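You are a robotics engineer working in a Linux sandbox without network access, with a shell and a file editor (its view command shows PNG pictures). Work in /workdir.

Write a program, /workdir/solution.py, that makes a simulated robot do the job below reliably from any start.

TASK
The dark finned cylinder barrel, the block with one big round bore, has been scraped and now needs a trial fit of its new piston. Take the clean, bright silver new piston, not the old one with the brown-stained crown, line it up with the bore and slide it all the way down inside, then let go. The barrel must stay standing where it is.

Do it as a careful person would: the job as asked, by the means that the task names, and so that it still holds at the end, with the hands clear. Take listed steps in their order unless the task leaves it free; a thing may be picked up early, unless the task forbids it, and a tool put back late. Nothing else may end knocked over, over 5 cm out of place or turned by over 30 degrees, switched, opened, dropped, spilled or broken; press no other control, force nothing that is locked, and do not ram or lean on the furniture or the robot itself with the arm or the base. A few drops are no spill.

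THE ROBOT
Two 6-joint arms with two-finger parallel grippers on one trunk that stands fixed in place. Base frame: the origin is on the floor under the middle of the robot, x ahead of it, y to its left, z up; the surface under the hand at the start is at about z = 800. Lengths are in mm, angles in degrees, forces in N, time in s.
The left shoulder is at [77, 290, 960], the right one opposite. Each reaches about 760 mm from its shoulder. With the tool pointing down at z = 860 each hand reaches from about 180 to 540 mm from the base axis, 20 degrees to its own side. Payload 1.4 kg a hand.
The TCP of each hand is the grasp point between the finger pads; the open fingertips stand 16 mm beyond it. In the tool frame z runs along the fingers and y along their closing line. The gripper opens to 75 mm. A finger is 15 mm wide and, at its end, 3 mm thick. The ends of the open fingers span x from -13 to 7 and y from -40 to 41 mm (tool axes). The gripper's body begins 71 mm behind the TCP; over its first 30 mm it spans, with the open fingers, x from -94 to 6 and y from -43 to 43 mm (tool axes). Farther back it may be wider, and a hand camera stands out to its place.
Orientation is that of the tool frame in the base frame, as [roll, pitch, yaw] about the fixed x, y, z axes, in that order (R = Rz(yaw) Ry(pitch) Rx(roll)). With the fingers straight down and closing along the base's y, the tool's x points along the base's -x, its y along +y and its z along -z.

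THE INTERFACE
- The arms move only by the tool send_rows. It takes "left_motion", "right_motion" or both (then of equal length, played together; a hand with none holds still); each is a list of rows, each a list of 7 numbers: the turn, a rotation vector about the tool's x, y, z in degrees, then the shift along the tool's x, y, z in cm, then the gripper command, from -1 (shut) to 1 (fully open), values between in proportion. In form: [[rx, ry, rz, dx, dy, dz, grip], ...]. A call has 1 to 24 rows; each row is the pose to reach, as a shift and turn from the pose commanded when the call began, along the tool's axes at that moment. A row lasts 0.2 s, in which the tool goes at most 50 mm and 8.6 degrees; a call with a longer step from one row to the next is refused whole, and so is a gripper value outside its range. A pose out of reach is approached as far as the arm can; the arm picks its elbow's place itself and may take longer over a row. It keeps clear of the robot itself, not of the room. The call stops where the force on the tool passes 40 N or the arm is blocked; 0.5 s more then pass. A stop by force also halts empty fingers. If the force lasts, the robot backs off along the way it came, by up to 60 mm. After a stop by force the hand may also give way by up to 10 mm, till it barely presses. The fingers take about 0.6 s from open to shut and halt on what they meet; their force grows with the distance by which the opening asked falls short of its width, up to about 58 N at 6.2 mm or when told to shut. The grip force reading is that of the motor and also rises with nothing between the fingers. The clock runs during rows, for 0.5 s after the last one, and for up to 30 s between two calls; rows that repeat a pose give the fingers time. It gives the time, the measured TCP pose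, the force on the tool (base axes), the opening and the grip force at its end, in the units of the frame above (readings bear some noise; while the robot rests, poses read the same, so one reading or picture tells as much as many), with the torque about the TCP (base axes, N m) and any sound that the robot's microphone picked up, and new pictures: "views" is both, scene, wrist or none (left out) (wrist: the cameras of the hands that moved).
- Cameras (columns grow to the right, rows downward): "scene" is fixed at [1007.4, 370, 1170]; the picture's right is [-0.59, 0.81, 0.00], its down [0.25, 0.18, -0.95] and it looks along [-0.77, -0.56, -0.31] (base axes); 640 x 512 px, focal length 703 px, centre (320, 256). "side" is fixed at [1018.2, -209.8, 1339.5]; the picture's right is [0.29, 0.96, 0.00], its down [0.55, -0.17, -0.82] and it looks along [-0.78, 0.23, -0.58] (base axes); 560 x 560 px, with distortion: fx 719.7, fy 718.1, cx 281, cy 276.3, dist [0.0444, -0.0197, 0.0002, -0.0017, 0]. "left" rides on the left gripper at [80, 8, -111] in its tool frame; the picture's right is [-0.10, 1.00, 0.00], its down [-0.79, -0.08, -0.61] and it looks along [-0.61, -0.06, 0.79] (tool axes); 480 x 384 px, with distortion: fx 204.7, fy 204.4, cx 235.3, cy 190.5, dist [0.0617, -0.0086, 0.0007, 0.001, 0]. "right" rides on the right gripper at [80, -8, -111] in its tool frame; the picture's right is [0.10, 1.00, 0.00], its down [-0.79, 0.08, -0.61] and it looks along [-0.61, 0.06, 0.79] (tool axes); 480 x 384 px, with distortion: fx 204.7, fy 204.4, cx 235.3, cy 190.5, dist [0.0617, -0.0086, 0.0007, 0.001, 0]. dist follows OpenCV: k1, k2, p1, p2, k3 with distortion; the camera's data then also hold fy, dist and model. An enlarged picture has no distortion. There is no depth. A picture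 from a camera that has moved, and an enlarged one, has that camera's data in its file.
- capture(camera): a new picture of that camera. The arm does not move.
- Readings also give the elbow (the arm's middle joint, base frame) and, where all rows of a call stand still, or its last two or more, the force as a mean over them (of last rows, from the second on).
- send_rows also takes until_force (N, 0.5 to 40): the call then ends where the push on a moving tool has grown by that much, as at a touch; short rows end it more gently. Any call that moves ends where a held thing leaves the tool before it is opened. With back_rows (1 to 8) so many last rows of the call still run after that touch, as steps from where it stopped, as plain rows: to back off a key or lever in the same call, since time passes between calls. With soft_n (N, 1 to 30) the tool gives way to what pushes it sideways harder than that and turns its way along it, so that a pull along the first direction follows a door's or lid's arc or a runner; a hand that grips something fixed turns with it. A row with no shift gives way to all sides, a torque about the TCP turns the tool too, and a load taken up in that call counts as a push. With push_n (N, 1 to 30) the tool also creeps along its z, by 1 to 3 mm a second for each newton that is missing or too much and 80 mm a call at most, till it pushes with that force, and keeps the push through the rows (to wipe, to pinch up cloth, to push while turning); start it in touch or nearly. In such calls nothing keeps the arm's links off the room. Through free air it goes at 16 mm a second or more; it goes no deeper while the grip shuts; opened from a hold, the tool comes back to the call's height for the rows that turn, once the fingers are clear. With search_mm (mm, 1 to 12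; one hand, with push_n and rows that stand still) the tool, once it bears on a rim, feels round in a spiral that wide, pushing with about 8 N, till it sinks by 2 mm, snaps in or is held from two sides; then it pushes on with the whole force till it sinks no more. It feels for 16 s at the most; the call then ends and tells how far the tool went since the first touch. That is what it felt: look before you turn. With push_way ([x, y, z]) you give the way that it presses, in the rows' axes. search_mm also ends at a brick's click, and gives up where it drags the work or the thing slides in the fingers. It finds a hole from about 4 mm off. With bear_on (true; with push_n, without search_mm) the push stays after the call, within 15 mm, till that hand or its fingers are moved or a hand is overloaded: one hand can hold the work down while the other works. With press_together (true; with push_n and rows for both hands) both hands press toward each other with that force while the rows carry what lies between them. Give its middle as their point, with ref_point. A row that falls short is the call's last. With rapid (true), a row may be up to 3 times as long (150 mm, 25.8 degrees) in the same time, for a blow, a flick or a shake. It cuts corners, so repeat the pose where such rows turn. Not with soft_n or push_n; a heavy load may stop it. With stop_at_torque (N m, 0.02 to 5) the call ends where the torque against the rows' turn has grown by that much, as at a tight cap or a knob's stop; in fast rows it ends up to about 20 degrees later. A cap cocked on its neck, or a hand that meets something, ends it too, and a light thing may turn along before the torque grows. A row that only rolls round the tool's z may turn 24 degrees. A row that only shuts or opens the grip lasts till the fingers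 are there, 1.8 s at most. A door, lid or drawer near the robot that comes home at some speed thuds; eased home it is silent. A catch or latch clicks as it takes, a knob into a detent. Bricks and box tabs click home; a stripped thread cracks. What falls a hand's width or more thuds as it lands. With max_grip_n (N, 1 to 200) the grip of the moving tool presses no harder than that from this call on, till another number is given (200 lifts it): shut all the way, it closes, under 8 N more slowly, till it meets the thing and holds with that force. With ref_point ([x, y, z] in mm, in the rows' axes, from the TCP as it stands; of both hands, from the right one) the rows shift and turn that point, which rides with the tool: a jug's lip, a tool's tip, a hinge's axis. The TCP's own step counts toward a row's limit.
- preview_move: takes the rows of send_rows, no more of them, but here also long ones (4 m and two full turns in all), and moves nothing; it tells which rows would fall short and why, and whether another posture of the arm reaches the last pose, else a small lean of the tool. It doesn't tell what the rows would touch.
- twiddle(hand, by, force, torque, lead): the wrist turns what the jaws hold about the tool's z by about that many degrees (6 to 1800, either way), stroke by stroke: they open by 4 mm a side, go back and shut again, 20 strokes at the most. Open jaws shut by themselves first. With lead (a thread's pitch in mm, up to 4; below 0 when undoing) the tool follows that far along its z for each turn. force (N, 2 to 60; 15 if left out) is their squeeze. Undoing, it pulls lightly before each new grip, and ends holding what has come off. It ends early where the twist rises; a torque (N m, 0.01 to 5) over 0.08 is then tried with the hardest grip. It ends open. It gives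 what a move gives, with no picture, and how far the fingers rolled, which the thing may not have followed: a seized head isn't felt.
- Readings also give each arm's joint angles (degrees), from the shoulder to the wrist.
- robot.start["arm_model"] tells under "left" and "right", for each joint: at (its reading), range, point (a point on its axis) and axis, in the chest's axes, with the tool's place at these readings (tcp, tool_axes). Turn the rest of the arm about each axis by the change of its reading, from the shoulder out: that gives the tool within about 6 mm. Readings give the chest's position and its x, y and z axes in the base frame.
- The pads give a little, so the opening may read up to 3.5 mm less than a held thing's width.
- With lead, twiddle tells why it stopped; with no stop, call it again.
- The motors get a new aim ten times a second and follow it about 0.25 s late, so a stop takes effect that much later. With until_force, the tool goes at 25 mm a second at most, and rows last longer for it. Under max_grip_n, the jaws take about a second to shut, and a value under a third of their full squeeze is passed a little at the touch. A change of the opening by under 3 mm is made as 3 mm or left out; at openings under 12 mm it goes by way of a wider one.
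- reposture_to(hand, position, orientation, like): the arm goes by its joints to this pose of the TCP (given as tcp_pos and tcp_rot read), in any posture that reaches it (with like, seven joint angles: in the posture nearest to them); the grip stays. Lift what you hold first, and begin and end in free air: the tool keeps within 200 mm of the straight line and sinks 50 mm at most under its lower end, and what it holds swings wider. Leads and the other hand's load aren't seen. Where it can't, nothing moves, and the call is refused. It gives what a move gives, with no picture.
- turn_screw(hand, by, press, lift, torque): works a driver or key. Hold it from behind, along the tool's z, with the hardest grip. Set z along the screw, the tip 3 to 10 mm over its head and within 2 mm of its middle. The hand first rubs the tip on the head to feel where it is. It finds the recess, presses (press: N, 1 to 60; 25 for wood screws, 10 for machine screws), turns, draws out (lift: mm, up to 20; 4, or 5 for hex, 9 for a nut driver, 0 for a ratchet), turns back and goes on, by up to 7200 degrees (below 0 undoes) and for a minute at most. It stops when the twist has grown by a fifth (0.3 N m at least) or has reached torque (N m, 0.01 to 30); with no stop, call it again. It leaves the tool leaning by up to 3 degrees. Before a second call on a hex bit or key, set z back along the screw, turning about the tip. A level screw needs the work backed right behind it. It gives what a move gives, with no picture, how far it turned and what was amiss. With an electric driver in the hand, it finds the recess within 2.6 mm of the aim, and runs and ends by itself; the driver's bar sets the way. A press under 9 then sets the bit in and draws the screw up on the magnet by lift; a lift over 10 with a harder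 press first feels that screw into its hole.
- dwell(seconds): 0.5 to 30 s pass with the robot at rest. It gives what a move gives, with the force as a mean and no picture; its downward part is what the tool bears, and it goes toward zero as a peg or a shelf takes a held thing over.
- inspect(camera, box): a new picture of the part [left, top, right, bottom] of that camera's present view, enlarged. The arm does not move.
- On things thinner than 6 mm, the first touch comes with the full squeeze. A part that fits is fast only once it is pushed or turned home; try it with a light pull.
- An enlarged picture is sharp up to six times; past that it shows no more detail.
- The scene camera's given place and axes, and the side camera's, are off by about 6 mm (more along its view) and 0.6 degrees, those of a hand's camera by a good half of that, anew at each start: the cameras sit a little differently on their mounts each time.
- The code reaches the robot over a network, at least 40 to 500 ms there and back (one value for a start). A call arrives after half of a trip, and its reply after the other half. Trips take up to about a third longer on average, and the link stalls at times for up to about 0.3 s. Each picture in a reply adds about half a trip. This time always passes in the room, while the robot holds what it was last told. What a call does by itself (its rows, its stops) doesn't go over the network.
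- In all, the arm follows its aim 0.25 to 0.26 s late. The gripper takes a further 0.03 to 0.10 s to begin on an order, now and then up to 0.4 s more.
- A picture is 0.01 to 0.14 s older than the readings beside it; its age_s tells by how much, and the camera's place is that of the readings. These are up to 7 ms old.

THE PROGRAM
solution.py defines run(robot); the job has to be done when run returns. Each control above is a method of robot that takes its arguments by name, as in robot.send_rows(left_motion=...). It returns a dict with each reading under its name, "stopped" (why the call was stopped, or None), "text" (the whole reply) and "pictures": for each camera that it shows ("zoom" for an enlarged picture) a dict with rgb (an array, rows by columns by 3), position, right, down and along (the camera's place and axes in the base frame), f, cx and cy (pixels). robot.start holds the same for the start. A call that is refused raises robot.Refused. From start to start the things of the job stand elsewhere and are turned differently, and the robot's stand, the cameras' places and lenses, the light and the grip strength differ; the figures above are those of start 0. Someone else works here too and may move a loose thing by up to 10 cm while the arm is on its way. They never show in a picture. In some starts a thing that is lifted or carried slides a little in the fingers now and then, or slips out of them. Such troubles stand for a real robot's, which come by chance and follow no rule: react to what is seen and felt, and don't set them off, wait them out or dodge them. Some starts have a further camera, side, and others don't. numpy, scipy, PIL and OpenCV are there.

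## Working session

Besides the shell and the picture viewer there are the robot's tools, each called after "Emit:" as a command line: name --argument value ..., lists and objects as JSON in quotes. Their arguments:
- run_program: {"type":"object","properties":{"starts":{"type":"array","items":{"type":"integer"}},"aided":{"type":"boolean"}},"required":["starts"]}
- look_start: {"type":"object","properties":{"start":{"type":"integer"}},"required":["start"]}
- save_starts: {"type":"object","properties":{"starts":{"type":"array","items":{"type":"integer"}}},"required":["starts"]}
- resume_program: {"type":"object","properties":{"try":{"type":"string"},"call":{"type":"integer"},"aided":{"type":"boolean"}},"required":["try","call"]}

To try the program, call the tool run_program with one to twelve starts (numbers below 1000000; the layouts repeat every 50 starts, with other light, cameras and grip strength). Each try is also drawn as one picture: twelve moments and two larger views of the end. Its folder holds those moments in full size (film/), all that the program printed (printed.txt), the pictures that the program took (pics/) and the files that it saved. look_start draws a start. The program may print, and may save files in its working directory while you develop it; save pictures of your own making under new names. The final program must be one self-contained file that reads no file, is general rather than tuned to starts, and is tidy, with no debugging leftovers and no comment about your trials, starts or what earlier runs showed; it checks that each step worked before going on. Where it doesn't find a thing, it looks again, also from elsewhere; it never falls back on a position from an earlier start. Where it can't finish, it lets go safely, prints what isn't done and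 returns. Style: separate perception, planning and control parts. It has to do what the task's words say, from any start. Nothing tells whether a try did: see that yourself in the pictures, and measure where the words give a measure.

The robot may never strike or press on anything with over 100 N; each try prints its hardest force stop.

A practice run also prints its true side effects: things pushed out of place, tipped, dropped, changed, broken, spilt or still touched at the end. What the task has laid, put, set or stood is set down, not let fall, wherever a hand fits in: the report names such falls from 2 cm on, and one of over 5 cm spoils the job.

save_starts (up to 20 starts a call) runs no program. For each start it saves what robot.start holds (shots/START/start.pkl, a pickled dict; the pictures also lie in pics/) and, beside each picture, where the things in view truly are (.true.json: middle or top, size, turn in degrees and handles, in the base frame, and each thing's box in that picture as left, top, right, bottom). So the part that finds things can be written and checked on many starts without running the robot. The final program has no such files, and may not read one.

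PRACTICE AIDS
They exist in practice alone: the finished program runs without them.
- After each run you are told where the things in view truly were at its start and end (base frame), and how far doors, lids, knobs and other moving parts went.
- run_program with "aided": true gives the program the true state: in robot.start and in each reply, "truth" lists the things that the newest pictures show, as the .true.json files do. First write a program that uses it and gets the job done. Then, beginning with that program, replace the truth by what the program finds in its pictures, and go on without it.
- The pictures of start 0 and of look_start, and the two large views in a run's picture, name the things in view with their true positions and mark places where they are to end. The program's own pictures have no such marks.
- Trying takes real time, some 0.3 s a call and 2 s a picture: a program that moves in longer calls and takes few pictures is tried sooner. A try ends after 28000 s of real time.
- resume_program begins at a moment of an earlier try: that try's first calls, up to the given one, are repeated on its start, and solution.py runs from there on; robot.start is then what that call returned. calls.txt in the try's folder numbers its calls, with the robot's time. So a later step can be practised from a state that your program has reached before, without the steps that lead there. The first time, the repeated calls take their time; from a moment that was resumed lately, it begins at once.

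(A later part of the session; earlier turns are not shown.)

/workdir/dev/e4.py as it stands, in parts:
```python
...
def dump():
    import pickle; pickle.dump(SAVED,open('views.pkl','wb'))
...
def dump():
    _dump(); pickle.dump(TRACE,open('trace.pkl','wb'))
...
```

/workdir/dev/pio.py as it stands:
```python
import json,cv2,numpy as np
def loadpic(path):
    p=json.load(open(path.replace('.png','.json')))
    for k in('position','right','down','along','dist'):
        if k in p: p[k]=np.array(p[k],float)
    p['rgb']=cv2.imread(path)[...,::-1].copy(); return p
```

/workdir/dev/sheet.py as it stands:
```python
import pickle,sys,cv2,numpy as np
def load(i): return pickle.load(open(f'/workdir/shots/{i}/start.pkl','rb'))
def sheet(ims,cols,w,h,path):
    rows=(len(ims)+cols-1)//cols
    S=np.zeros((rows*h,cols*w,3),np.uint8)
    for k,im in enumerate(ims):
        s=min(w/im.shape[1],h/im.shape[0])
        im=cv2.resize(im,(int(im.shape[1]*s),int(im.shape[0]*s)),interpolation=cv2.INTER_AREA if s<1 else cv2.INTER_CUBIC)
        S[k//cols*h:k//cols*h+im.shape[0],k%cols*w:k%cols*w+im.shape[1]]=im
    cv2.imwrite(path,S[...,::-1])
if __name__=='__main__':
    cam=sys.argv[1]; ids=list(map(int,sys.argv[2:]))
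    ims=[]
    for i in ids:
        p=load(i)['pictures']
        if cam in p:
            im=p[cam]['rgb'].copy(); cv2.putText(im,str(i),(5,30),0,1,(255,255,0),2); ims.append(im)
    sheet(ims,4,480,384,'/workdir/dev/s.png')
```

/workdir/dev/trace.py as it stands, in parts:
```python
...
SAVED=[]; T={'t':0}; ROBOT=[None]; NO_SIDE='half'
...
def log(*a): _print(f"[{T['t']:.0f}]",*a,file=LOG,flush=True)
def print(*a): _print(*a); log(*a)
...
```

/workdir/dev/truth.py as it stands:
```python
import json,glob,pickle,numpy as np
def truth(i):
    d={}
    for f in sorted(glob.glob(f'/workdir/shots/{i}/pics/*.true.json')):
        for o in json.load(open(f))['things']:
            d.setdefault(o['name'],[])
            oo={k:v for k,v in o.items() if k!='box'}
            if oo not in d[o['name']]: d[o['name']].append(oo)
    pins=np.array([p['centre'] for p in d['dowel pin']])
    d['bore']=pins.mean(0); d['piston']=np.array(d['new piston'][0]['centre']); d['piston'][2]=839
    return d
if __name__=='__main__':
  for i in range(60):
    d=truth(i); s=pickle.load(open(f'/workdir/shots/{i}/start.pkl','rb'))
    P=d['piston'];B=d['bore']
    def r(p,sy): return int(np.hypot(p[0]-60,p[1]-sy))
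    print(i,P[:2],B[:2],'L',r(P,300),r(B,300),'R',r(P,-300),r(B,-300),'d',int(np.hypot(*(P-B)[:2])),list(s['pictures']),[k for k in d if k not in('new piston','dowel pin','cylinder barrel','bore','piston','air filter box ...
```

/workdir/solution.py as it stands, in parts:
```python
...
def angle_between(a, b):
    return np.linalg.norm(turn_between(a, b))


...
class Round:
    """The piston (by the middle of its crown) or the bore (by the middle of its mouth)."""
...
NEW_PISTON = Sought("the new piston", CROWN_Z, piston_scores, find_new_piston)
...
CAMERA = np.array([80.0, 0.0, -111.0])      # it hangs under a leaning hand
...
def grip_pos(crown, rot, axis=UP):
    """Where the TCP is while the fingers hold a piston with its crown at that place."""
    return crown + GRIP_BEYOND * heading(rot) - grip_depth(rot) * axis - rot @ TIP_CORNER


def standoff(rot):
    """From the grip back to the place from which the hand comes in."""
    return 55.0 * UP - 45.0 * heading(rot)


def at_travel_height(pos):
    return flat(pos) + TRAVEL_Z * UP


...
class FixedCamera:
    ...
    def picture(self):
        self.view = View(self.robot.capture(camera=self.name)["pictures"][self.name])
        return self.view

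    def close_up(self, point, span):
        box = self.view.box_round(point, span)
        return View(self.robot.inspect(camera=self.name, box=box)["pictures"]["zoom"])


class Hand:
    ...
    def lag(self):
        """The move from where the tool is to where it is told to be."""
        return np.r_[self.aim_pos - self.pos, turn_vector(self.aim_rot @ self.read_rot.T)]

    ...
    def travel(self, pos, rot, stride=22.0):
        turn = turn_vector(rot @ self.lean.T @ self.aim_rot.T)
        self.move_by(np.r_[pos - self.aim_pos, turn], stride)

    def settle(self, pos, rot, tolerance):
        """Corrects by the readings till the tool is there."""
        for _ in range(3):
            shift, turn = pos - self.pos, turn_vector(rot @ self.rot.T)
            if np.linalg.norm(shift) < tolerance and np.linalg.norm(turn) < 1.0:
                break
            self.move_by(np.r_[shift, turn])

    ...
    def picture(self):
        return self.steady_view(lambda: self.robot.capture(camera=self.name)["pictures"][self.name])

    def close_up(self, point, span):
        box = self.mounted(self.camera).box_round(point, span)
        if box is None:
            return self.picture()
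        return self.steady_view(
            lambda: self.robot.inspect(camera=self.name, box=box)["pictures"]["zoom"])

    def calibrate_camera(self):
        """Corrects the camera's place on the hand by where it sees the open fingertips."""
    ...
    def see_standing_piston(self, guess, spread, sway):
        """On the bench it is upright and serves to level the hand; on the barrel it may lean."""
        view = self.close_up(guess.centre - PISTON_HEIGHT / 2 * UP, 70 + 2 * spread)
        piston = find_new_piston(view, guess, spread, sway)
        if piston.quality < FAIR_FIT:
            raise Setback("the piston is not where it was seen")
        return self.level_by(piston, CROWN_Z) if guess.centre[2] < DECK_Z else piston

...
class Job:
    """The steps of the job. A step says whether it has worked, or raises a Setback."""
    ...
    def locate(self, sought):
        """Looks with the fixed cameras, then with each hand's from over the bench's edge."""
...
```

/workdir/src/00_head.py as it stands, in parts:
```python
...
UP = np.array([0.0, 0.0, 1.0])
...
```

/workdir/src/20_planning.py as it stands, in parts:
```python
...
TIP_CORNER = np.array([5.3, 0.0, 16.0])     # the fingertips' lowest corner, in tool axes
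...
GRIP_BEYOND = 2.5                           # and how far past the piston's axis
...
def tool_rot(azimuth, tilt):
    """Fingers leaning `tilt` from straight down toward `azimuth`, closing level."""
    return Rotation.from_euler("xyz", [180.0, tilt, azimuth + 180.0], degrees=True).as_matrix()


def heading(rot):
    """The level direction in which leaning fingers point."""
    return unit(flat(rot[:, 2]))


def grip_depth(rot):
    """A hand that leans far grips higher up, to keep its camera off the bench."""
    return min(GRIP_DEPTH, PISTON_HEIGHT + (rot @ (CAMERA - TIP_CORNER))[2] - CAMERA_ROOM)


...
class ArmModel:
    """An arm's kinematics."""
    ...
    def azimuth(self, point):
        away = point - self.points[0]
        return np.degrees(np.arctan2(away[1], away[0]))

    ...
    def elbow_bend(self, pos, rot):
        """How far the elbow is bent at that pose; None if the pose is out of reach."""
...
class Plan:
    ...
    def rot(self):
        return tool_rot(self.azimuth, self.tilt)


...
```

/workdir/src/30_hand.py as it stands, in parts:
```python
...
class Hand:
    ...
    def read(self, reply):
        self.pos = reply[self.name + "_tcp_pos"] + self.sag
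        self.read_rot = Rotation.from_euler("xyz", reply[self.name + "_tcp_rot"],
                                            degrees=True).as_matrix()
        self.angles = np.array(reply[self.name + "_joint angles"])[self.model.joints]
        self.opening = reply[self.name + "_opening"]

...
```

Emit:
run_program --starts '[47,49,5,2,11,20,33,38]'

```text
start 47: the program ran to its end; ended at 284 s after 129 calls; force stops 0; side effects: none; picture: runs/053_start47/film.png
truly, at the start (base frame, mm): new piston middle [555.0, 70.0, 820.0], turned -168.0 degrees; dowel pin middle [483.0, 261.0, 888.0], turned -118.0 degrees; dowel pin middle [501.0, 191.0, 888.0], turned -118.0 degrees; cylinder barrel middle [500.0, 220.0, 844.0], turned -118.0 degrees; air filter box middle [684.0, 388.0, 843.0], turned -90.0 degrees; pressure plate middle [634.0, 495.0, 812.0], turned -90.0 degrees; large spanner middle [600.0, 575.0, 804.0], turned 144.0 degrees
truly, at the end (base frame, mm): new piston middle [492.0, 226.0, 820.0], turned 146.0 degrees; dowel pin middle [484.0, 261.0, 888.0], turned -118.0 degrees; cylinder barrel middle [500.0, 220.0, 844.0], turned -118.0 degrees; dowel pin middle [501.0, 191.0, 888.0], turned -118.0 degrees; large spanner middle [600.0, 575.0, 804.0], turned 144.0 degrees; pressure plate middle [634.0, 495.0, 812.0], turned -90.0 degrees; engine bracket middle [605.0, 598.0, 802.0], turned 144.0 degrees
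Setback: the piston is not where it was seen.
Setback: the piston has slipped out of the fingers.
Done: the new piston is down in the bore, and the hands are clear.

start 49: the program ran to its end; ended at 831 s after 369 calls; force stops 0; side effects: none; picture: runs/053_start49/film.png
truly, at the start (base frame, mm): new piston middle [491.0, -167.0, 820.0], turned 158.0 degrees; dowel pin middle [482.0, 33.0, 888.0], turned 162.0 degrees; cylinder barrel middle [510.0, 39.0, 844.0], turned 162.0 degrees; dowel pin middle [548.0, 63.0, 888.0], turned 162.0 degrees
truly, at the end (base frame, mm): new piston middle [519.0, 51.0, 904.0], turned -178.0 degrees; cylinder bore top [515.0, 48.0, 800.0], turned -167.0 degrees; large spanner middle [600.0, 475.0, 804.0], turned 144.0 degrees; medium spanner middle [592.0, 547.0, 803.0], turned 136.0 degrees; engine bracket middle [605.0, 498.0, 802.0], turned 144.0 degrees; pressure plate middle [634.0, 395.0, 812.0], turned -90.0 degrees
Setback: the piston is not where it was seen.
Setback: the piston has slipped out of the fingers.
Setback: the piston is not where it was seen.
Setback: the barrel's bore is nowhere to be seen.
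Setback: the barrel's bore is nowhere to be seen.
Setback: the barrel's bore is nowhere to be seen.
Setback: the barrel's bore is nowhere to be seen.
Setback: the barrel's bore is nowhere to be seen.
Setback: the barrel's bore is nowhere to be seen.
Not done: the new piston is not in the bore.

start 5: the program ran to its end; ended at 67 s after 40 calls; force stops 0; side effects: none; picture: runs/053_start5/film.png
truly, at the start (base frame, mm): new piston middle [716.0, -42.0, 820.0], turned -90.0 degrees; cylinder bore top [528.0, 100.0, 800.0], turned 92.0 degrees; dowel pin middle [519.0, 135.0, 888.0], turned 62.0 degrees; dowel pin middle [537.0, 65.0, 888.0], turned 62.0 degrees; cylinder barrel middle [520.0, 106.0, 844.0], turned 62.0 degrees
truly, at the end (base frame, mm): new piston middle [783.0, -63.0, 820.0], turned -91.0 degrees; cylinder bore top [528.0, 100.0, 800.0], turned 92.0 degrees; dowel pin middle [519.0, 135.0, 888.0], turned 62.0 degrees
Setback: the piston is not where it was seen.
Setback: the piston or the barrel is out of reach.
Setback: the piston or the barrel is out of reach.
Setback: the piston or the barrel is out of reach.
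Setback: the piston or the barrel is out of reach.
Setback: the piston or the barrel is out of reach.
Setback: the piston or the barrel is out of reach.
Setback: the piston or the barrel is out of reach.
Not done: the new piston is not in the bore.

start 2: the program ran to its end; ended at 671 s after 317 calls; force stops 0; side effects: none; picture: runs/053_start2/film.png
truly, at the start (base frame, mm): new piston middle [427.0, 57.0, 820.0], turned -120.0 degrees; dowel pin middle [494.0, 156.0, 888.0], turned -157.0 degrees; dowel pin middle [524.0, 220.0, 888.0], turned -157.0 degrees; cylinder barrel middle [511.0, 178.0, 844.0], turned -157.0 degrees; air filter box middle [684.0, 388.0, 843.0], turned -90.0 degrees
truly, at the end (base frame, mm): new piston middle [515.0, 188.0, 903.0], turned -87.0 degrees; cylinder bore top [509.0, 188.0, 800.0], turned -127.0 degrees; dowel pin middle [524.0, 220.0, 888.0], turned -157.0 degrees; dowel pin middle [494.0, 156.0, 888.0], turned -157.0 degrees; cylinder barrel middle [511.0, 178.0, 844.0], turned -157.0 degrees; large spanner middle [600.0, 575.0, 804.0], turned 144.0 degrees; pressure plate middle [634.0, 495.0, 812.0], turned -90.0 degrees
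Setback: the piston has slipped out of the fingers.
Setback: the piston is not where it was seen.
Setback: the barrel's bore is nowhere to be seen.
Setback: the barrel's bore is nowhere to be seen.
Setback: the barrel's bore is nowhere to be seen.
Setback: the barrel's bore is nowhere to be seen.
Setback: the barrel's bore is nowhere to be seen.
Setback: the barrel's bore is nowhere to be seen.
Setback: the barrel's bore is nowhere to be seen.
Not done: the new piston is not in the bore.

start 11: the program ran to its end; ended at 215 s after 109 calls; force stops 0; side effects: none; picture: runs/053_start11/film.png
truly, at the start (base frame, mm): new piston middle [616.0, -231.0, 820.0], turned -141.0 degrees; cylinder bore top [503.0, 92.0, 800.0], turned -9.0 degrees; dowel pin middle [467.0, 90.0, 888.0], turned -39.0 degrees; cylinder barrel middle [511.0, 98.0, 844.0], turned -39.0 degrees; dowel pin middle [539.0, 94.0, 888.0], turned -39.0 degrees
truly, at the end (base frame, mm): new piston middle [503.0, 92.0, 820.0], turned -87.0 degrees; cylinder bore top [503.0, 92.0, 800.0], turned -7.0 degrees; dowel pin middle [467.0, 89.0, 888.0], turned -37.0 degrees; cylinder barrel middle [510.0, 98.0, 844.0], turned -37.0 degrees; dowel pin middle [538.0, 95.0, 888.0], turned -37.0 degrees
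Setback: the piston has slipped out of the fingers.
Done: the new piston is down in the bore, and the hands are clear.

start 20: the program ran to its end; ended at 203 s after 112 calls; force stops 0; side effects: none; picture: runs/053_start20/film.png
truly, at the start (base frame, mm): new piston middle [486.0, -184.0, 820.0], turned -64.0 degrees; dowel pin middle [415.0, 16.0, 888.0], turned 175.0 degrees; cylinder barrel middle [441.0, 29.0, 844.0], turned 175.0 degrees; dowel pin middle [473.0, 59.0, 888.0], turned 175.0 degrees
truly, at the end (base frame, mm): new piston middle [444.0, 38.0, 820.0], turned -47.0 degrees; dowel pin middle [473.0, 59.0, 888.0], turned 175.0 degrees
Setback: the piston is not where it was seen.
Setback: the piston has slipped out of the fingers.
Done: the new piston is down in the bore, and the hands are clear.

start 33: the program ran to its end; ended at 690 s after 313 calls; force stops 0; side effects: none; picture: runs/053_start33/film.png
truly, at the start (base frame, mm): new piston middle [721.0, -1.0, 820.0], turned -106.0 degrees; cylinder bore top [608.0, 184.0, 800.0], turned 82.0 degrees; dowel pin middle [605.0, 220.0, 888.0], turned 52.0 degrees; dowel pin middle [611.0, 148.0, 888.0], turned 53.0 degrees; cylinder barrel middle [602.0, 191.0, 844.0], turned 52.0 degrees
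truly, at the end (base frame, mm): new piston middle [612.0, 180.0, 904.0], turned -111.0 degrees; cylinder bore top [608.0, 184.0, 800.0], turned 83.0 degrees; dowel pin middle [605.0, 220.0, 888.0], turned 52.0 degrees
Setback: the piston has slipped out of the fingers.
Setback: the piston is not where it was seen.
Setback: the barrel's bore is nowhere to be seen.
Setback: the barrel's bore is nowhere to be seen.
Setback: the barrel's bore is nowhere to be seen.
Setback: the barrel's bore is nowhere to be seen.
Setback: the barrel's bore is nowhere to be seen.
Setback: the barrel's bore is nowhere to be seen.
Setback: the barrel's bore is nowhere to be seen.
Not done: the new piston is not in the bore.

start 38: the program ran to its end; ended at 327 s after 195 calls; force stops 0; side effects: none; picture: runs/053_start38/film.png
truly, at the start (base frame, mm): new piston middle [639.0, -96.0, 820.0], turned -165.0 degrees; cylinder bore top [464.0, 128.0, 800.0], turned 59.0 degrees; dowel pin middle [452.0, 94.0, 888.0], turned 29.0 degrees; dowel pin middle [476.0, 162.0, 888.0], turned 29.0 degrees; cylinder barrel middle [461.0, 137.0, 844.0], turned 29.0 degrees
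truly, at the end (base frame, mm): new piston middle [464.0, 128.0, 820.0], turned -122.0 degrees; cylinder bore top [464.0, 128.0, 800.0], turned 59.0 degrees; dowel pin middle [476.0, 162.0, 888.0], turned 29.0 degrees; cylinder barrel middle [461.0, 137.0, 844.0], turned 29.0 degrees; dowel pin middle [452.0, 94.0, 888.0], turned 29.0 degrees
Setback: the hand does not come to rest at the piston.
Setback: the piston has slipped out of the fingers.
Setback: the piston has slipped out of the fingers.
Setback: the piston is not where it was seen.
Done: the new piston is down in the bore, and the hands are clear.
```

```bash
cd /workdir && head -40 runs/053_start5/log.txt; for n in 49 2 33; do echo == $n; grep -A22 "FORCED" runs/053_start$n/log.txt | cut -c1-170; done
```

```text
[0]   bore#0 [529.4 103.8 886.9] [-0.3  0.2] q0.84 moved [-0.6  1.3 -1.1] 0.0s
[0] LOCATED the barrel's bore [529.71 103.45 888.  ]
[0]   piston#1 [715.6 -38.4 836.9] [-0.2  0.1] q0.73 moved [ 0.6 -0.9 -1.1] clean True 0.1s
[0] LOCATED the new piston [715.92 -38.84 838.  ]
[0] PLAN Plan(hand='right', tilt=np.float64(60.0), azimuth=np.float64(21.701512178817843), cost=np.float64(34.496522244885874), relay=None) [715.92 -38.84 838.  ] [529.71 103.45 888.  ] 1.0s
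[0]   fingers [ 1.3 -3.6 -3.1] 0.57
[14]   piston#2 [716.6 -40.4 835.2] [ 1.4 -2. ] q0.78 moved [ 0.6 -1.6 -2.8] clean True 0.1s
[14]   lean [ 1.2 -0.6 -2.1] sag 1.5
[18]   piston#3 [761.4 -50.5 839.2] [ 6.  -0.3] q0.16 moved [41.  -4.8  1.2] clean True 1.4s
[18] Setback: the piston is not where it was seen.
[28]   bore#4 [529.3 103.9 886.9] [-0.3  0.2] q0.83 moved [-0.7  1.4 -1.1] 0.0s
[28] LOCATED the barrel's bore [529.69 103.47 888.  ]
[28]   piston#5 [782.1 -60.2 837.5] [-0.3  0.2] q0.76 moved [-0.4 -0.2 -0.5] clean True 0.1s
[28] LOCATED the new piston [782.23 -60.41 838.  ]
[28] PLAN Plan(hand='', tilt=0.0, azimuth=0.0, cost=inf, relay=None) [782.23 -60.41 838.  ] [529.69 103.47 888.  ] 1.0s
[28] Setback: the piston or the barrel is out of reach.
[28]   bore#6 [529.3 103.8 886.9] [-0.3  0.2] q0.83 moved [-0.7  1.3 -1.1] 0.0s
[28] LOCATED the barrel's bore [529.69 103.47 888.  ]
[28]   piston#7 [782.1 -60.2 837.5] [-0.3  0.2] q0.76 moved [-0.4 -0.2 -0.5] clean True 0.1s
[28] LOCATED the new piston [782.22 -60.41 838.  ]
[28] PLAN Plan(hand='', tilt=0.0, azimuth=0.0, cost=inf, relay=None) [782.22 -60.41 838.  ] [529.69 103.47 888.  ] 0.9s
[28] Setback: the piston or the barrel is out of reach.
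[28]   bore#8 [529.3 103.9 886.9] [-0.3  0.2] q0.83 moved [-0.7  1.4 -1.1] 0.0s
[28] LOCATED the barrel's bore [529.69 103.47 888.  ]
[28]   piston#9 [782.1 -60.2 837.5] [-0.3  0.2] q0.76 moved [ 2.1 -2.7 -0.5] clean True 0.7s
[28] LOCATED the new piston [782.22 -60.41 838.  ]
[28] PLAN Plan(hand='', tilt=0.0, azimuth=0.0, cost=inf, relay=None) [782.22 -60.41 838.  ] [529.69 103.47 888.  ] 0.9s
[28] Setback: the piston or the barrel is out of reach.
[28]   bore#10 [529.3 103.9 886.9] [-0.3  0.2] q0.83 moved [-0.7  1.4 -1.1] 0.0s
[28] LOCATED the barrel's bore [529.69 103.47 888.  ]
[28]   piston#11 [782.1 -60.2 837.5] [-0.3  0.2] q0.76 moved [ 2.1 -2.7 -0.5] clean True 0.7s
[28] LOCATED the new piston [782.23 -60.41 838.  ]
[28] PLAN Plan(hand='', tilt=0.0, azimuth=0.0, cost=inf, relay=None) [782.23 -60.41 838.  ] [529.69 103.47 888.  ] 1.0s
[28] Setback: the piston or the barrel is out of reach.
[28]   bore#12 [529.3 103.8 886.9] [-0.3  0.2] q0.83 moved [-0.7  1.3 -1.1] 0.0s
[28] LOCATED the barrel's bore [529.71 103.46 888.  ]
[28]   piston#13 [782.1 -60.2 837.5] [-0.3  0.2] q0.76 moved [ 2.1 -2.7 -0.5] clean True 0.6s
[28] LOCATED the new piston [782.23 -60.41 838.  ]
[28] PLAN Plan(hand='', tilt=0.0, azimuth=0.0, cost=inf, relay=None) [782.23 -60.41 838.  ] [529.71 103.46 888.  ] 1.0s
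[28] Setback: the piston or the barrel is out of reach.
== 49
[87] FORCED DROP at [-3.53  0.53 16.63]
[88] opening 60 -> 60.3 at [517.6   40.   944.09]
[93] opening 0 -> 0.0 at [518.2   40.5  983.39]
[94] Setback: the piston has slipped out of the fingers.
[96] opening 75.0 -> 75.0 at [518.    40.5  983.39]
[96]   piston#17 [530.8  48.8 919.9] [20.7 15.5] q0.65 moved [-2.2 -1.5  3.9] clean True 0.1s
[96]   piston#18 [530.8  48.8 920. ] [20.7 15.4] q0.65 moved [-0.3  0.3  4.5] clean True 0.9s
[96]   piston#19 [530.8  48.8 919.9] [20.7 15.5] q0.65 moved [-10.7  -6.   12.8] clean True 0.9s
[106]   piston#20 [528.9  48.2 922.7] [20.9 15.1] q0.64 moved [-1.8 -0.5  2.7] clean True 0.1s
[111]   piston#21 [530.3  49.4 923.4] [21. 15.] q0.59 moved [1.4 1.1 0.7] clean True 0.2s
[116]   piston#22 [529.3  47.3 923. ] [20.9 15. ] q0.52 moved [-1.  -2.1 -0.5] clean True 1.5s
[122]   piston#23 [523.4  42.5 907.1] [23.1 16.6] q0.44 moved [ -6.   -4.8 -15.8] clean True 1.3s
[130]   piston#24 [539.6  52.1 916.7] [21.1 14.1] q0.37 moved [16.3  9.6  9.5] clean True 1.3s
[130] Setback: the piston is not where it was seen.
[139]   bore#25 [381.7  19.3 899.1] [1.4 1.3] q0.11 moved [14.2 -3.2 11.1] 0.5s
[139]   bore#26 [305.9  25.4 870.5] [-1.4  1.5] q0.10 moved [-24.1   0.4 -17.5] 0.5s
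[139]   bore#27 [358.6  21.2 904.7] [0.  1.4] q0.09 moved [28.6 11.2 16.7] 0.6s
[139]   bore#28 [338.8 -37.5 891.3] [-0.1 -0. ] q0.08 moved [8.8 0.  3.3] 0.5s
[139]   bore#29 [ 373.6 -263.4  866.6] [-1.1 -2. ] q0.08 moved [ 13.6 -48.4 -21.4] 0.6s
[139]   bore#30 [ 378.  -271.6  863.8] [-1.2 -2. ] q0.08 moved [  3.  -51.6 -24.2] 0.5s
[139]   bore#31 [ 352.2 -214.   884.2] [-1.1 -1.8] q0.08 moved [ 9.7 -6.5 -3.8] 0.5s
[139]   bore#32 [ 407.4 -248.   889.6] [ 0.1 -0.1] q0.06 moved [-0.1 -3.   1.6] 0.5s
[158]   bore#33 [383.2  86.4 902.2] [10.3  1.8] q0.19 moved [-14.3   3.9  14.2] 0.5s
== 2
[45] FORCED DROP at [-3.58  1.19 15.37]
[46] opening 60 -> 60.0 at [507.5 189.8 940.6]
[51] opening 0 -> 0.0 at [509.4 188.5 979. ]
[52] Setback: the piston has slipped out of the fingers.
[54] opening 75.0 -> 74.9 at [509.5 188.2 980.5]
[54]   piston#11 [530.  184.8 915.9] [41.1 -5.3] q0.83 moved [-5.3  2.8  1.8] clean True 0.1s
[54]   piston#12 [530.  184.8 915.9] [41.1 -5.3] q0.82 moved [-17.4   5.7   2.9] clean True 0.7s
[54]   piston#13 [530.  184.8 915.9] [41.1 -5.3] q0.83 moved [-5.6  0.9 -0.1] clean True 0.1s
[65]   piston#14 [529.4 185.3 915.4] [41.5 -4.9] q0.60 moved [-0.5  0.5 -0.6] clean True 0.2s
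[69]   piston#15 [529.4 183.8 915.2] [41.4 -5.1] q0.66 moved [-0.  -1.5 -0.1] clean True 0.1s
[75]   piston#16 [529.6 184.9 915.4] [41.4 -5.1] q0.62 moved [0.1 1.1 0.2] clean True 0.1s
[80]   piston#17 [529.7 186.  916.1] [41.3 -4.8] q0.66 moved [0.1 1.1 0.6] clean True 0.1s
[85]   piston#18 [530.1 186.9 915.5] [41.4 -4.9] q0.64 moved [ 0.4  0.9 -0.6] clean False 0.1s
[85] Setback: the piston is not where it was seen.
[91]   bore#19 [630.  162.9 891.1] [-1.7 -1.8] q0.15 moved [ 7.5 -2.1  3.1] 0.5s
[91]   bore#20 [567.3  -8.3 923.5] [1.8 1.2] q0.20 moved [ 92.3 -10.8  35.5] 0.5s
[91]   bore#21 [498.6 -38.1 901.7] [ 0.  -1.5] q0.11 moved [46.1  1.9 13.7] 0.7s
[91]   bore#22 [494.2   0.4 900.4] [-0.   1.4] q0.12 moved [41.7  7.9 12.4] 0.5s
[100]   bore#23 [355.3 167.2 952.9] [ 4.8 -2.8] q0.19 moved [-27.2  -2.8  34.9] 0.7s
[100]   bore#24 [599.4 192.9 834.8] [ 3.8 -7.5] q0.40 moved [ 39.4   7.9 -23.2] 0.5s
[100]   bore#25 [454.3 285.7 920.1] [5.5 1.5] q0.13 moved [-3.2 -1.8  2.1] 0.5s
[100]   bore#26 [633.7 332.4 836.2] [4.5 0. ] q0.05 moved [ 41.2  12.4 -21.8] 0.5s
[113]   bore#27 [465.5 164.3 900.4] [7. 1.] q0.19 moved [-19.5 -33.2  12.4] 0.4s
== 33
[66] FORCED DROP at [-2.63 -0.42 10.06]
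[67] opening 60 -> 60.2 at [597.4  182.   938.88]
[72] opening 0 -> 0.0 at [600.   182.   976.78]
[72] Setback: the piston has slipped out of the fingers.
[74] opening 75.0 -> 74.9 at [599.9  181.6  976.78]
[74]   piston#17 [617.4 166.7 917.1] [ 24.1 -30.3] q0.83 moved [-3.5  3.4 -0. ] clean True 0.1s
[74]   piston#18 [617.4 166.7 917. ] [ 24.1 -30.3] q0.84 moved [0.1 0.6 1.4] clean True 0.1s
[74]   piston#19 [617.4 166.7 917. ] [ 24.1 -30.3] q0.83 moved [-6.7  0.8  1.5] clean True 0.1s
[85]   piston#20 [618.6 166.9 915. ] [ 24.2 -30.4] q0.69 moved [ 1.2  0.2 -2.1] clean True 0.1s
[88]   piston#21 [619.3 168.4 914.6] [ 24.2 -30.3] q0.73 moved [ 0.7  1.5 -0.4] clean True 0.1s
[90]   piston#22 [619.  167.8 914.4] [ 24.4 -30.3] q0.64 moved [-0.4 -0.6 -0.2] clean False 0.1s
[90] Setback: the piston is not where it was seen.
[97]   bore#23 [401.6 -64.8 878.3] [0.2 1.3] q0.08 moved [-18.4  15.2  -9.7] 0.6s
[97]   bore#24 [407.8 -54.1 881.7] [-1.5  0.2] q0.11 moved [-12.2   3.4  -6.3] 0.6s
[97]   bore#25 [ 396.  -113.8  876. ] [-0.  -0.1] q0.10 moved [-24.    3.7 -12. ] 0.5s
[97]   bore#26 [460.1 -94.  902.2] [-1.7 -1.1] q0.06 moved [37.6  3.5 14.2] 0.5s
[106]   bore#27 [651.  367.  868.8] [ 2.3 -4.2] q0.06 moved [-21.5 -10.5  10.8] 0.4s
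[106]   bore#28 [524.  210.9 885.3] [  2.9 -10.3] q0.14 moved [19.   5.9 -2.7] 0.4s
[106]   bore#29 [608.4 266.8 883.4] [3.7 5.6] q0.08 moved [13.4 -3.2 -4.6] 0.4s
[106]   bore#30 [686.6 371.8 849.9] [5.4 1.6] q0.05 moved [14.1 19.3 -8.1] 0.4s
[119]   bore#31 [546.9 183.9 932.4] [ 5.6 -7.7] q0.15 moved [-30.6 -31.1  14.4] 0.4s
[119]   bore#32 [713.6 361.8 851.6] [0.4 1.1] q0.10 moved [ -3.9 -13.2  -6.4] 0.4s
[119]   bore#33 [537.3 155.7 856.6] [1.  0.5] q0.15 moved [-7.7  5.7 -1.4] 0.4s
```

View /workdir/runs/053_start5/film.png

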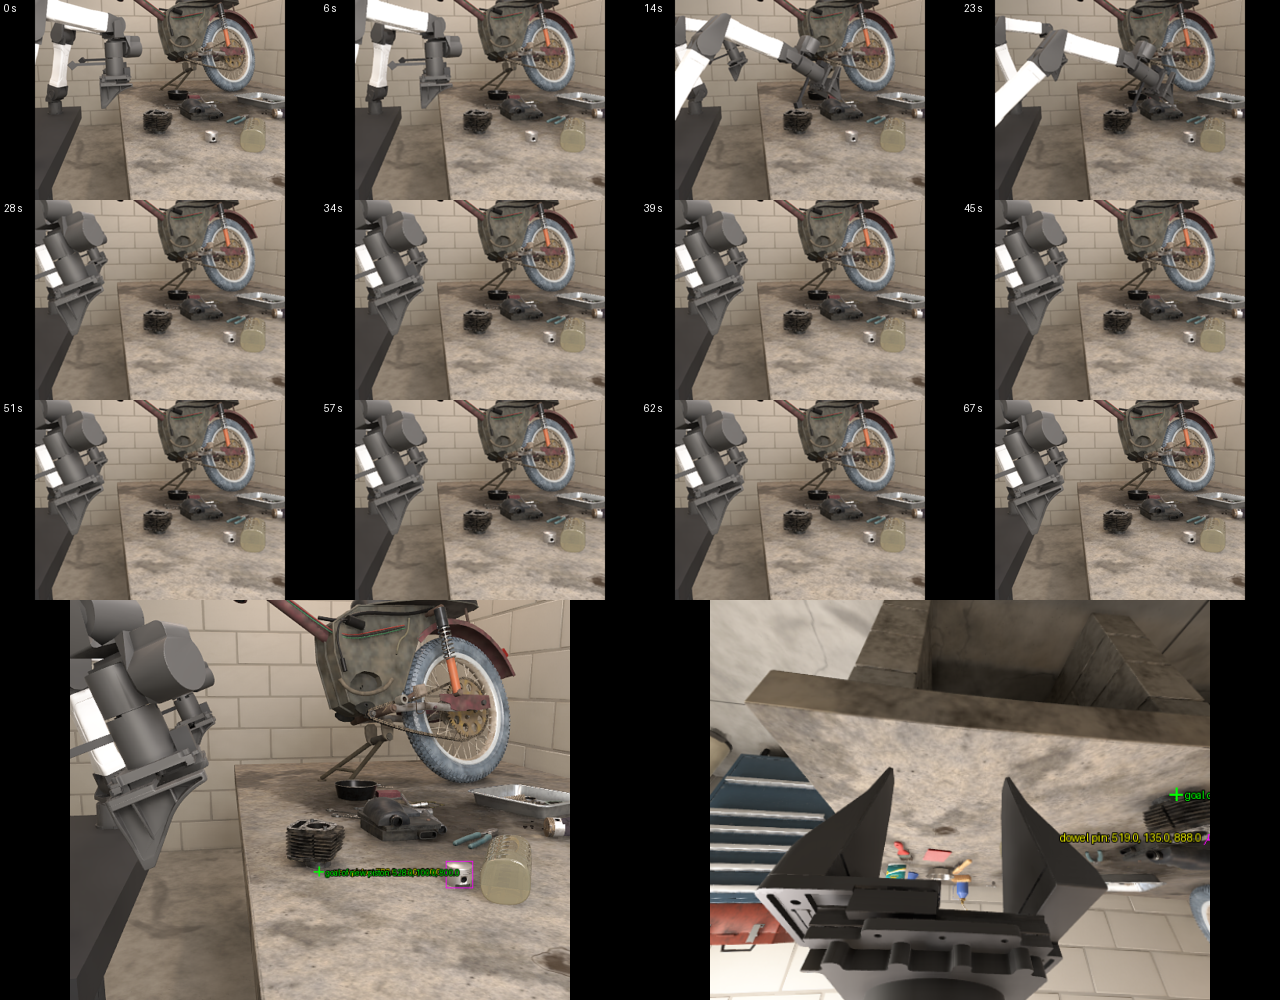

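```bash
cd /workdir && cat dev/lib.py | head -20; cat > dev/t21.py <<'E'
exec(open('/workdir/dev/lib.py').read())
import re,pickle
rows=[]
for f in sorted(glob.glob('/workdir/runs/*/log.txt')):
    ps=[np.array(m.split(),float) for m in re.findall(r'PLAN .*?\) \[([^\]]*)\] \[[^\]]*\] [\d.]+s',open(f).read())]
    if not ps: continue
    d=lambda p:min(np.hypot(p[0]-77,p[1]-s*290) for s in(1,-1))
    mv=[p for p in ps[1:] if 25<np.linalg.norm(p-ps[0])<115]
    rows.append((f.split('/')[3],ps[0][:2].round(),round(d(ps[0])),[(mv[0][:2].round().tolist(),round(d(mv[0])),round(np.linalg.norm(mv[0]-ps[0])))] if mv else []))
print(len(rows), sum(bool(r[3]) for r in rows))
for r in rows:
    if r[3] or r[2]>660: print(*r)
st=pickle.load(open('/workdir/shots/5/start.pkl','rb'))
m=ArmModel(st,'right'); print(m.points,m.limits,m.zero)
for tilt in (46,50,54,58,60,62,64,66,70,80):
    out=[]
    for r in range(600,800,2):
        c=np.array([77+r*np.cos(.3),-290+r*np.sin(.3),838]); rot=tool_rot(m.azimuth(c),tilt)
        pos=c+GRIP_BEYOND*heading(rot)-max(grip_depth(rot),0)*UP-rot@TIP_CORNER
        b=m.elbow_bend(pos,rot)
        if b is None: break
        out.append((r,round(b)))
    print(tilt,round(grip_depth(tool_rot(0,tilt)),1),out[-1:],[o for o in out if o[0]%20==0])
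E
python3 dev/t21.py
```

```text
import sys,glob,time
sys.path.insert(0,'/workdir/dev')
exec(''.join(open(f).read() for f in sorted(glob.glob('/workdir/src/[01]*.py'))))
from pio import loadpic
from sheet import sheet,load
from truth import truth
def draw(view,items,im=None):
    im=view.rgb.astype(np.uint8).copy() if im is None else im
    for outline,pose,col in items:
        for kind,_,P in outline(pose,view.eye,.35):
            for q in view.project(P): cv2.circle(im,tuple(np.rint(q*16).astype(int)),10,col,-1,cv2.LINE_AA,4)
    return im
54 18
045_start13 [ 482. -209.] 413 [([547.0, -243.0], 472, 73)]
045_start15 [ 526. -113.] 482 [([546.0, -21.0], 541, 94)]
045_start24 [722. -60.] 684 [([720.0, -96.0], 671, 36)]
045_start25 [715. -54.] 680 []
045_start3 [472.  -6.] 487 [([428.0, -85.0], 407, 90)]
046_start20 [ 486. -197.] 419 [([432.0, -236.0], 359, 66)]
046_start30 [ 556. -211.] 486 [([503.0, -198.0], 436, 54)]
046_start31 [648.  42.] 623 [([623.0, 96.0], 580, 60)]
046_start33 [726.  -1.] 711 []
046_start34 [392. -67.] 385 [([404.0, -91.0], 382, 27)]
046_start35 [566. -35.] 552 [([623.0, -86.0], 583, 77)]
050_start36 [480.   2.] 495 [([444.0, -34.0], 448, 51)]
050_start37 [ 570. -137.] 516 [([547.0, -179.0], 483, 47)]
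050_start42 [609. -19.] 597 [([587.0, 0.0], 586, 29)]
050_start46 [591.   6.] 587 [([595.0, -48.0], 571, 54)]
051_start5 [722. -36.] 693 [([760.0, -93.0], 711, 69)]
052_start5 [716. -39.] 687 []
053_start20 [ 490. -191.] 425 [([438.0, -119.0], 400, 89)]
053_start33 [726.  -1.] 711 []
053_start47 [554.  68.] 526 [([592.0, 105.0], 548, 53)]
053_start49 [ 496. -172.] 435 [([450.0, -238.0], 377, 81)]
053_start5 [716. -39.] 687 [([782.0, -60.0], 742, 70)]Traceback (most recent call last):
  File "/workdir/dev/t21.py", line 14, in <module>
    m=ArmModel(st,'right'); print(m.points,m.limits,m.zero)
      ^^^^^^^^
NameError: name 'ArmModel' is not defined
```

```bash
cd /workdir && sed -i "s#src/\[01\]\*.py#src/[012]*.py#" dev/lib.py && python3 dev/t21.py | tail -22; ls runs | sed 's/_start.*//' | uniq -c | tail -30; grep -l "PLAN" runs/*/printed.txt | wc -l
```

```text
053_start20 [ 490. -191.] 425 [([438.0, -119.0], 400, 89)]
053_start33 [726.  -1.] 711 []
053_start47 [554.  68.] 526 [([592.0, 105.0], 548, 53)]
053_start49 [ 496. -172.] 435 [([450.0, -238.0], 377, 81)]
053_start5 [716. -39.] 687 [([782.0, -60.0], 742, 70)]
[[  59.94    -299.912    919.1    ]
 [  77.34198 -290.01548  960.     ]
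 [ 128.24772 -261.32566 1217.5    ]
 [ 347.37244 -137.76948 1235.9    ]
 [ 381.87632 -118.37638 1161.9    ]
 [ 347.47248 -137.5695  1126.6    ]] [[-148.  -88.    2.  -88.    2. -118.]
 [ 173.  118.  175.   88.  178.  118.]] [29.43 12.79 86.79 80.34 89.72 29.31]
46 16.0 [(660, 13)] [(600, 69), (620, 59), (640, 45), (660, 13)]
50 16.0 [(676, 14)] [(600, 76), (620, 67), (640, 56), (660, 42)]
54 16.0 [(690, 19)] [(600, 82), (620, 74), (640, 65), (660, 53), (680, 37)]
58 16.0 [(704, 20)] [(600, 88), (620, 80), (640, 72), (660, 62), (680, 49), (700, 29)]
60 14.8 [(710, 21)] [(600, 90), (620, 83), (640, 75), (660, 65), (680, 54), (700, 37)]
62 9.7 [(716, 20)] [(600, 92), (620, 85), (640, 77), (660, 68), (680, 57), (700, 43)]
64 4.5 [(722, 19)] [(600, 94), (620, 87), (640, 79), (660, 71), (680, 61), (700, 48), (720, 26)]
66 -0.6 [(728, 18)] [(600, 96), (620, 89), (640, 82), (660, 73), (680, 64), (700, 52), (720, 34)]
70 -10.8 [(738, 20)] [(600, 100), (620, 93), (640, 86), (660, 78), (680, 69), (700, 58), (720, 45)]
80 -35.5 [(758, 14)] [(600, 106), (620, 99), (640, 93), (660, 85), (680, 77), (700, 68), (720, 58), (740, 44)]
      1 024
      1 025
      1 026
      1 027
      1 028
      1 029
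      1 030
      1 031
      1 032
      1 033
      1 034
      1 035
      1 036
      1 037
      1 038
      1 039
     12 040
      1 041
      1 042
      1 043
      1 044
     12 045
     12 046
      1 047
      1 048
      1 049
     12 050
      6 051
      4 052
      8 053
13
```

```bash
cd /workdir && cat dev/truth.py; cat > dev/t22.py <<'E'
exec(open('/workdir/dev/lib.py').read())
import json
rng=np.random.default_rng(0); R=[]; P=[]
for n in range(60):
    p=None
    for f in glob.glob(f'/workdir/shots/{n}/pics/*.true.json'):
        d=json.load(open(f)); d=d if isinstance(d,list) else d.get('things',d)
        for t in d:
            if t['name']=='new piston': p=np.array(t['middle'][:2])
    if p is None: print('none',n); continue
    r=lambda p:np.minimum(np.hypot(p[...,0]-77,p[...,1]-290),np.hypot(p[...,0]-77,p[...,1]+290))
    a=rng.uniform(0,6.283,4000); m=rng.uniform(30,100,4000); q=r(p+np.c_[np.cos(a),np.sin(a)]*m[:,None])
    R.append((round(float(r(p))),n)); 
    if n<50: P.append([((q>lo)&(q<=hi)).mean() for lo,hi in((700,716),(716,730),(730,747),(747,900))])
print(sorted(R)[::-1][:20]); print(np.mean(P,0)*.35)
E
python3 dev/t22.py; head -30 runs/053_start5/calls.txt | cut -c1-150
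```

```text
import json,glob,pickle,numpy as np
def truth(i):
    d={}
    for f in sorted(glob.glob(f'/workdir/shots/{i}/pics/*.true.json')):
        for o in json.load(open(f))['things']:
            d.setdefault(o['name'],[])
            oo={k:v for k,v in o.items() if k!='box'}
            if oo not in d[o['name']]: d[o['name']].append(oo)
    pins=np.array([p['centre'] for p in d['dowel pin']])
    d['bore']=pins.mean(0); d['piston']=np.array(d['new piston'][0]['centre']); d['piston'][2]=839
    return d
if __name__=='__main__':
  for i in range(60):
    d=truth(i); s=pickle.load(open(f'/workdir/shots/{i}/start.pkl','rb'))
    P=d['piston'];B=d['bore']
    def r(p,sy): return int(np.hypot(p[0]-60,p[1]-sy))
    print(i,P[:2],B[:2],'L',r(P,300),r(B,300),'R',r(P,-300),r(B,-300),'d',int(np.hypot(*(P-B)[:2])),list(s['pictures']),[k for k in d if k not in('new piston','dowel pin','cylinder barrel','bore','piston','air filter box','cylinder bore')], d['new piston'][0]['size'],d['new piston'][0]['tilt'],d['cylinder barrel'][0]['foot_top_z'])
1 0.3 s capture
2 1.5 s inspect
3 1.9 s capture
4 4.1 s inspect
5 5.6 s inspect
6 9.4 s send_rows
7 14.4 s send_rows
8 14.7 s inspect
9 18.3 s send_rows
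10 18.5 s inspect
11 22.6 s send_rows
12 27.7 s send_rows
13 28.0 s capture
14 29.3 s inspect
15 29.7 s capture
16 32.0 s inspect
17 33.5 s capture
18 34.8 s inspect
19 35.2 s capture
20 37.4 s inspect
21 38.9 s capture
22 40.1 s inspect
23 40.5 s capture
24 42.8 s inspect
25 44.8 s capture
26 46.1 s inspect
27 46.6 s capture
28 48.7 s inspect
29 50.8 s capture
30 52.1 s inspectTraceback (most recent call last):
  File "/workdir/dev/t22.py", line 9, in <module>
    if t['name']=='new piston': p=np.array(t['middle'][:2])
                                           ~^^^^^^^^^^
KeyError: 'middle'
```

```bash
cd /workdir && sed -i "s/t\['middle'\]/t['centre']/" dev/t22.py && python3 dev/t22.py; grep -n -i "moved\|someone" runs/053_start5/printed.txt | head; ls runs/053_start5 runs/053_start5/film
```

```text
[(706, 33), (685, 55), (685, 5), (684, 25), (680, 24), (652, 26), (632, 31), (600, 42), (598, 39), (595, 38), (583, 46), (582, 28), (576, 19), (566, 54), (566, 4), (555, 50), (555, 0), (554, 23), (542, 58), (542, 35)]
[0.003843   0.00320075 0.00275275 0.0030415 ]
runs/053_start5:
calls.txt
film
film.png
log.txt
pics
printed.txt
solution.py
views.pkl

runs/053_start5/film:
00_0s.png
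01_6s.png
02_14s.png
03_23s.png
04_28s.png
05_34s.png
06_39s.png
07_45s.png
08_51s.png
09_57s.png
10_62s.png
11_67s.png
```

```bash
cd /workdir && cat > dev/m25.py <<'E'
# experiment: far pinch
NO_SIDE=False
from PIL import Image
def snap(job,name,pt,span):
    for c in job.cameras:
        c.picture(); Image.fromarray(c.close_up(pt,span).rgb.astype(np.uint8)).save(f'{name}_{c.name}.png')
def run(robot):
    robot.start['pictures']={n:robot.capture(camera=n)['pictures'][n] for n in('scene','side','left','right')}
    if 'arm_model' not in robot.start: print('no model',list(robot.start))
    job=Job(robot)
    crown=job.locate(NEW_PISTON)
    hand=job.hands['right']
    rot=tool_rot(hand.model.azimuth(crown),TILT)
    hand.travel(at_travel_height(grip_pos(crown,rot)+3*standoff(rot)),rot); hand.calibrate_camera()
    p=hand.see_standing_piston(Round(crown,UP),45,7)
    def goal(p,short): return p.centre-short*heading(rot)-DEPTH*UP-rot@TIP_CORNER
    def tip(): 
        t=hand.pos+hand.rot@TIP_CORNER-p.centre; h=heading(rot)
        return np.round([t@h,t@np.cross(UP,h),t[2]],1),'tilt',round(angle_between(hand.rot[:,2],-UP),1),'cam z',round((hand.pos+hand.rot@CAMERA)[2]-800,1),'bend',hand.angles[2],'lag',hand.lag.round(1)
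    for short,up in ((70,45),(45,15),(30,0),(22,0),(17,0),(14,0)):
        hand.settle(goal(p,short)+up*UP,rot,1.5); p=hand.see_standing_piston(p,10,3); print(short,tip(),hand.model.elbow_bend(goal(p,short),rot))
    snap(job,'a',hand.pos-50*heading(rot),260)
    pickle.dump(SAVED,open('views.pkl','wb'))
TILT=64; DEPTH=6
E
cat src/*.py dev/trace.py dev/m25.py > solution.py
```

```text
(no output)
```

Emit:
resume_program --try "053_start5" --call 12

```text
start 5: the program ran to its end; ended at 71 s after 33 calls; force stops 0; side effects: none; picture: runs/054_start5/film.png
truly, at the start (base frame, mm): new piston middle [716.0, -42.0, 820.0], turned -90.0 degrees; cylinder bore top [528.0, 100.0, 800.0], turned 92.0 degrees; dowel pin middle [519.0, 135.0, 888.0], turned 62.0 degrees; dowel pin middle [537.0, 65.0, 888.0], turned 62.0 degrees; cylinder barrel middle [520.0, 106.0, 844.0], turned 62.0 degrees
truly, at the end (base frame, mm): new piston middle [783.0, -63.0, 820.0], turned -91.0 degrees; cylinder bore top [528.0, 100.0, 800.0], turned 92.0 degrees; petrol bottle middle [882.0, -71.0, 843.0], turned 149.0 degrees; dowel pin middle [537.0, 65.0, 888.0], turned 62.0 degrees; cylinder barrel middle [520.0, 106.0, 844.0], turned 62.0 degrees; dowel pin middle [519.0, 135.0, 888.0], turned 62.0 degrees; pliers middle [970.0, 220.0, 808.0], turned 38.0 degrees; air filter box middle [784.0, 338.0, 843.0], turned -90.0 degrees
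70 (array([-66.8,   0.7,  40.7]), 'tilt', np.float64(64.2), 'cam z', np.float64(66.8), 'bend', np.float64(60.9), 'lag', array([ -1.5,  -2.4, -13.5,  -0. ,   1.2,  -0.1])) 65.36148922785661
45 (array([-44.4,   0.1,   8.7]), 'tilt', np.float64(63.6), 'cam z', np.float64(36.3), 'bend', np.float64(48.2), 'lag', array([  0. ,  -2.7, -11.9,  -0.2,   0.9,  -0.1])) 50.58191147561342
30 (array([-30.2,  -0.7,  -5.9]), 'tilt', np.float64(64.0), 'cam z', np.float64(20.6), 'bend', np.float64(37.3), 'lag', array([  0. ,  -2.6, -12.4,  -0.1,   0.8,  -0.4])) 37.68619692846032
22 (array([-21.3,  -2.2,  -6.2]), 'tilt', np.float64(63.8), 'cam z', np.float64(20.9), 'bend', np.float64(22.8), 'lag', array([ -0.1,  -1.4, -11.4,   0.2,   0.8,  -0.3])) 27.412182229899802
17 (array([-14.8,  -2.9,  -1.3]), 'tilt', np.float64(64.6), 'cam z', np.float64(23.7), 'bend', np.float64(15.5), 'lag', array([  1.1,   3.5, -28.4,  -0.2,   3.2,  -0.3])) 22.538086761881836
14 (array([-19.2,  -2.1, -11.6]), 'tilt', np.float64(64.0), 'cam z', np.float64(14.8), 'bend', np.float64(20.2), 'lag', array([  7.1,  11.2, -12.7,  -0. ,   3.7,   0.2])) None
```

```bash
cd /workdir && ls runs/054_start5 runs/054_start5/pics | head -40; python3 - <<'E'
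from PIL import Image
import glob
d='/workdir/runs/054_start5/'
ims=[Image.open(f).convert('RGB') for f in [d+'a_side.png',d+'a_scene.png',sorted(glob.glob(d+'pics/*zoom*.png'))[-3]]]
W=sum(i.width for i in ims);H=max(i.height for i in ims);o=Image.new('RGB',(W,H));x=0
for i in ims:o.paste(i,(x,0));x+=i.width
o.save('/workdir/dev/s.png')
E
```

```text
runs/054_start5:
a_scene.png
a_side.png
calls.txt
film
film.png
log.txt
pics
printed.txt
solution.py
views.pkl

runs/054_start5/pics:
018_scene.json
018_scene.png
019_side.json
019_side.png
020_left.json
020_left.png
021_right.json
021_right.png
022_side.json
022_side.png
023_zoom.json
023_zoom.png
026_zoom.json
026_zoom.png
027_zoom.json
027_zoom.png
032_zoom.json
032_zoom.png
036_zoom.json
036_zoom.png
038_zoom.json
038_zoom.png
042_zoom.json
042_zoom.png
047_zoom.json
047_zoom.png
052_zoom.json
```

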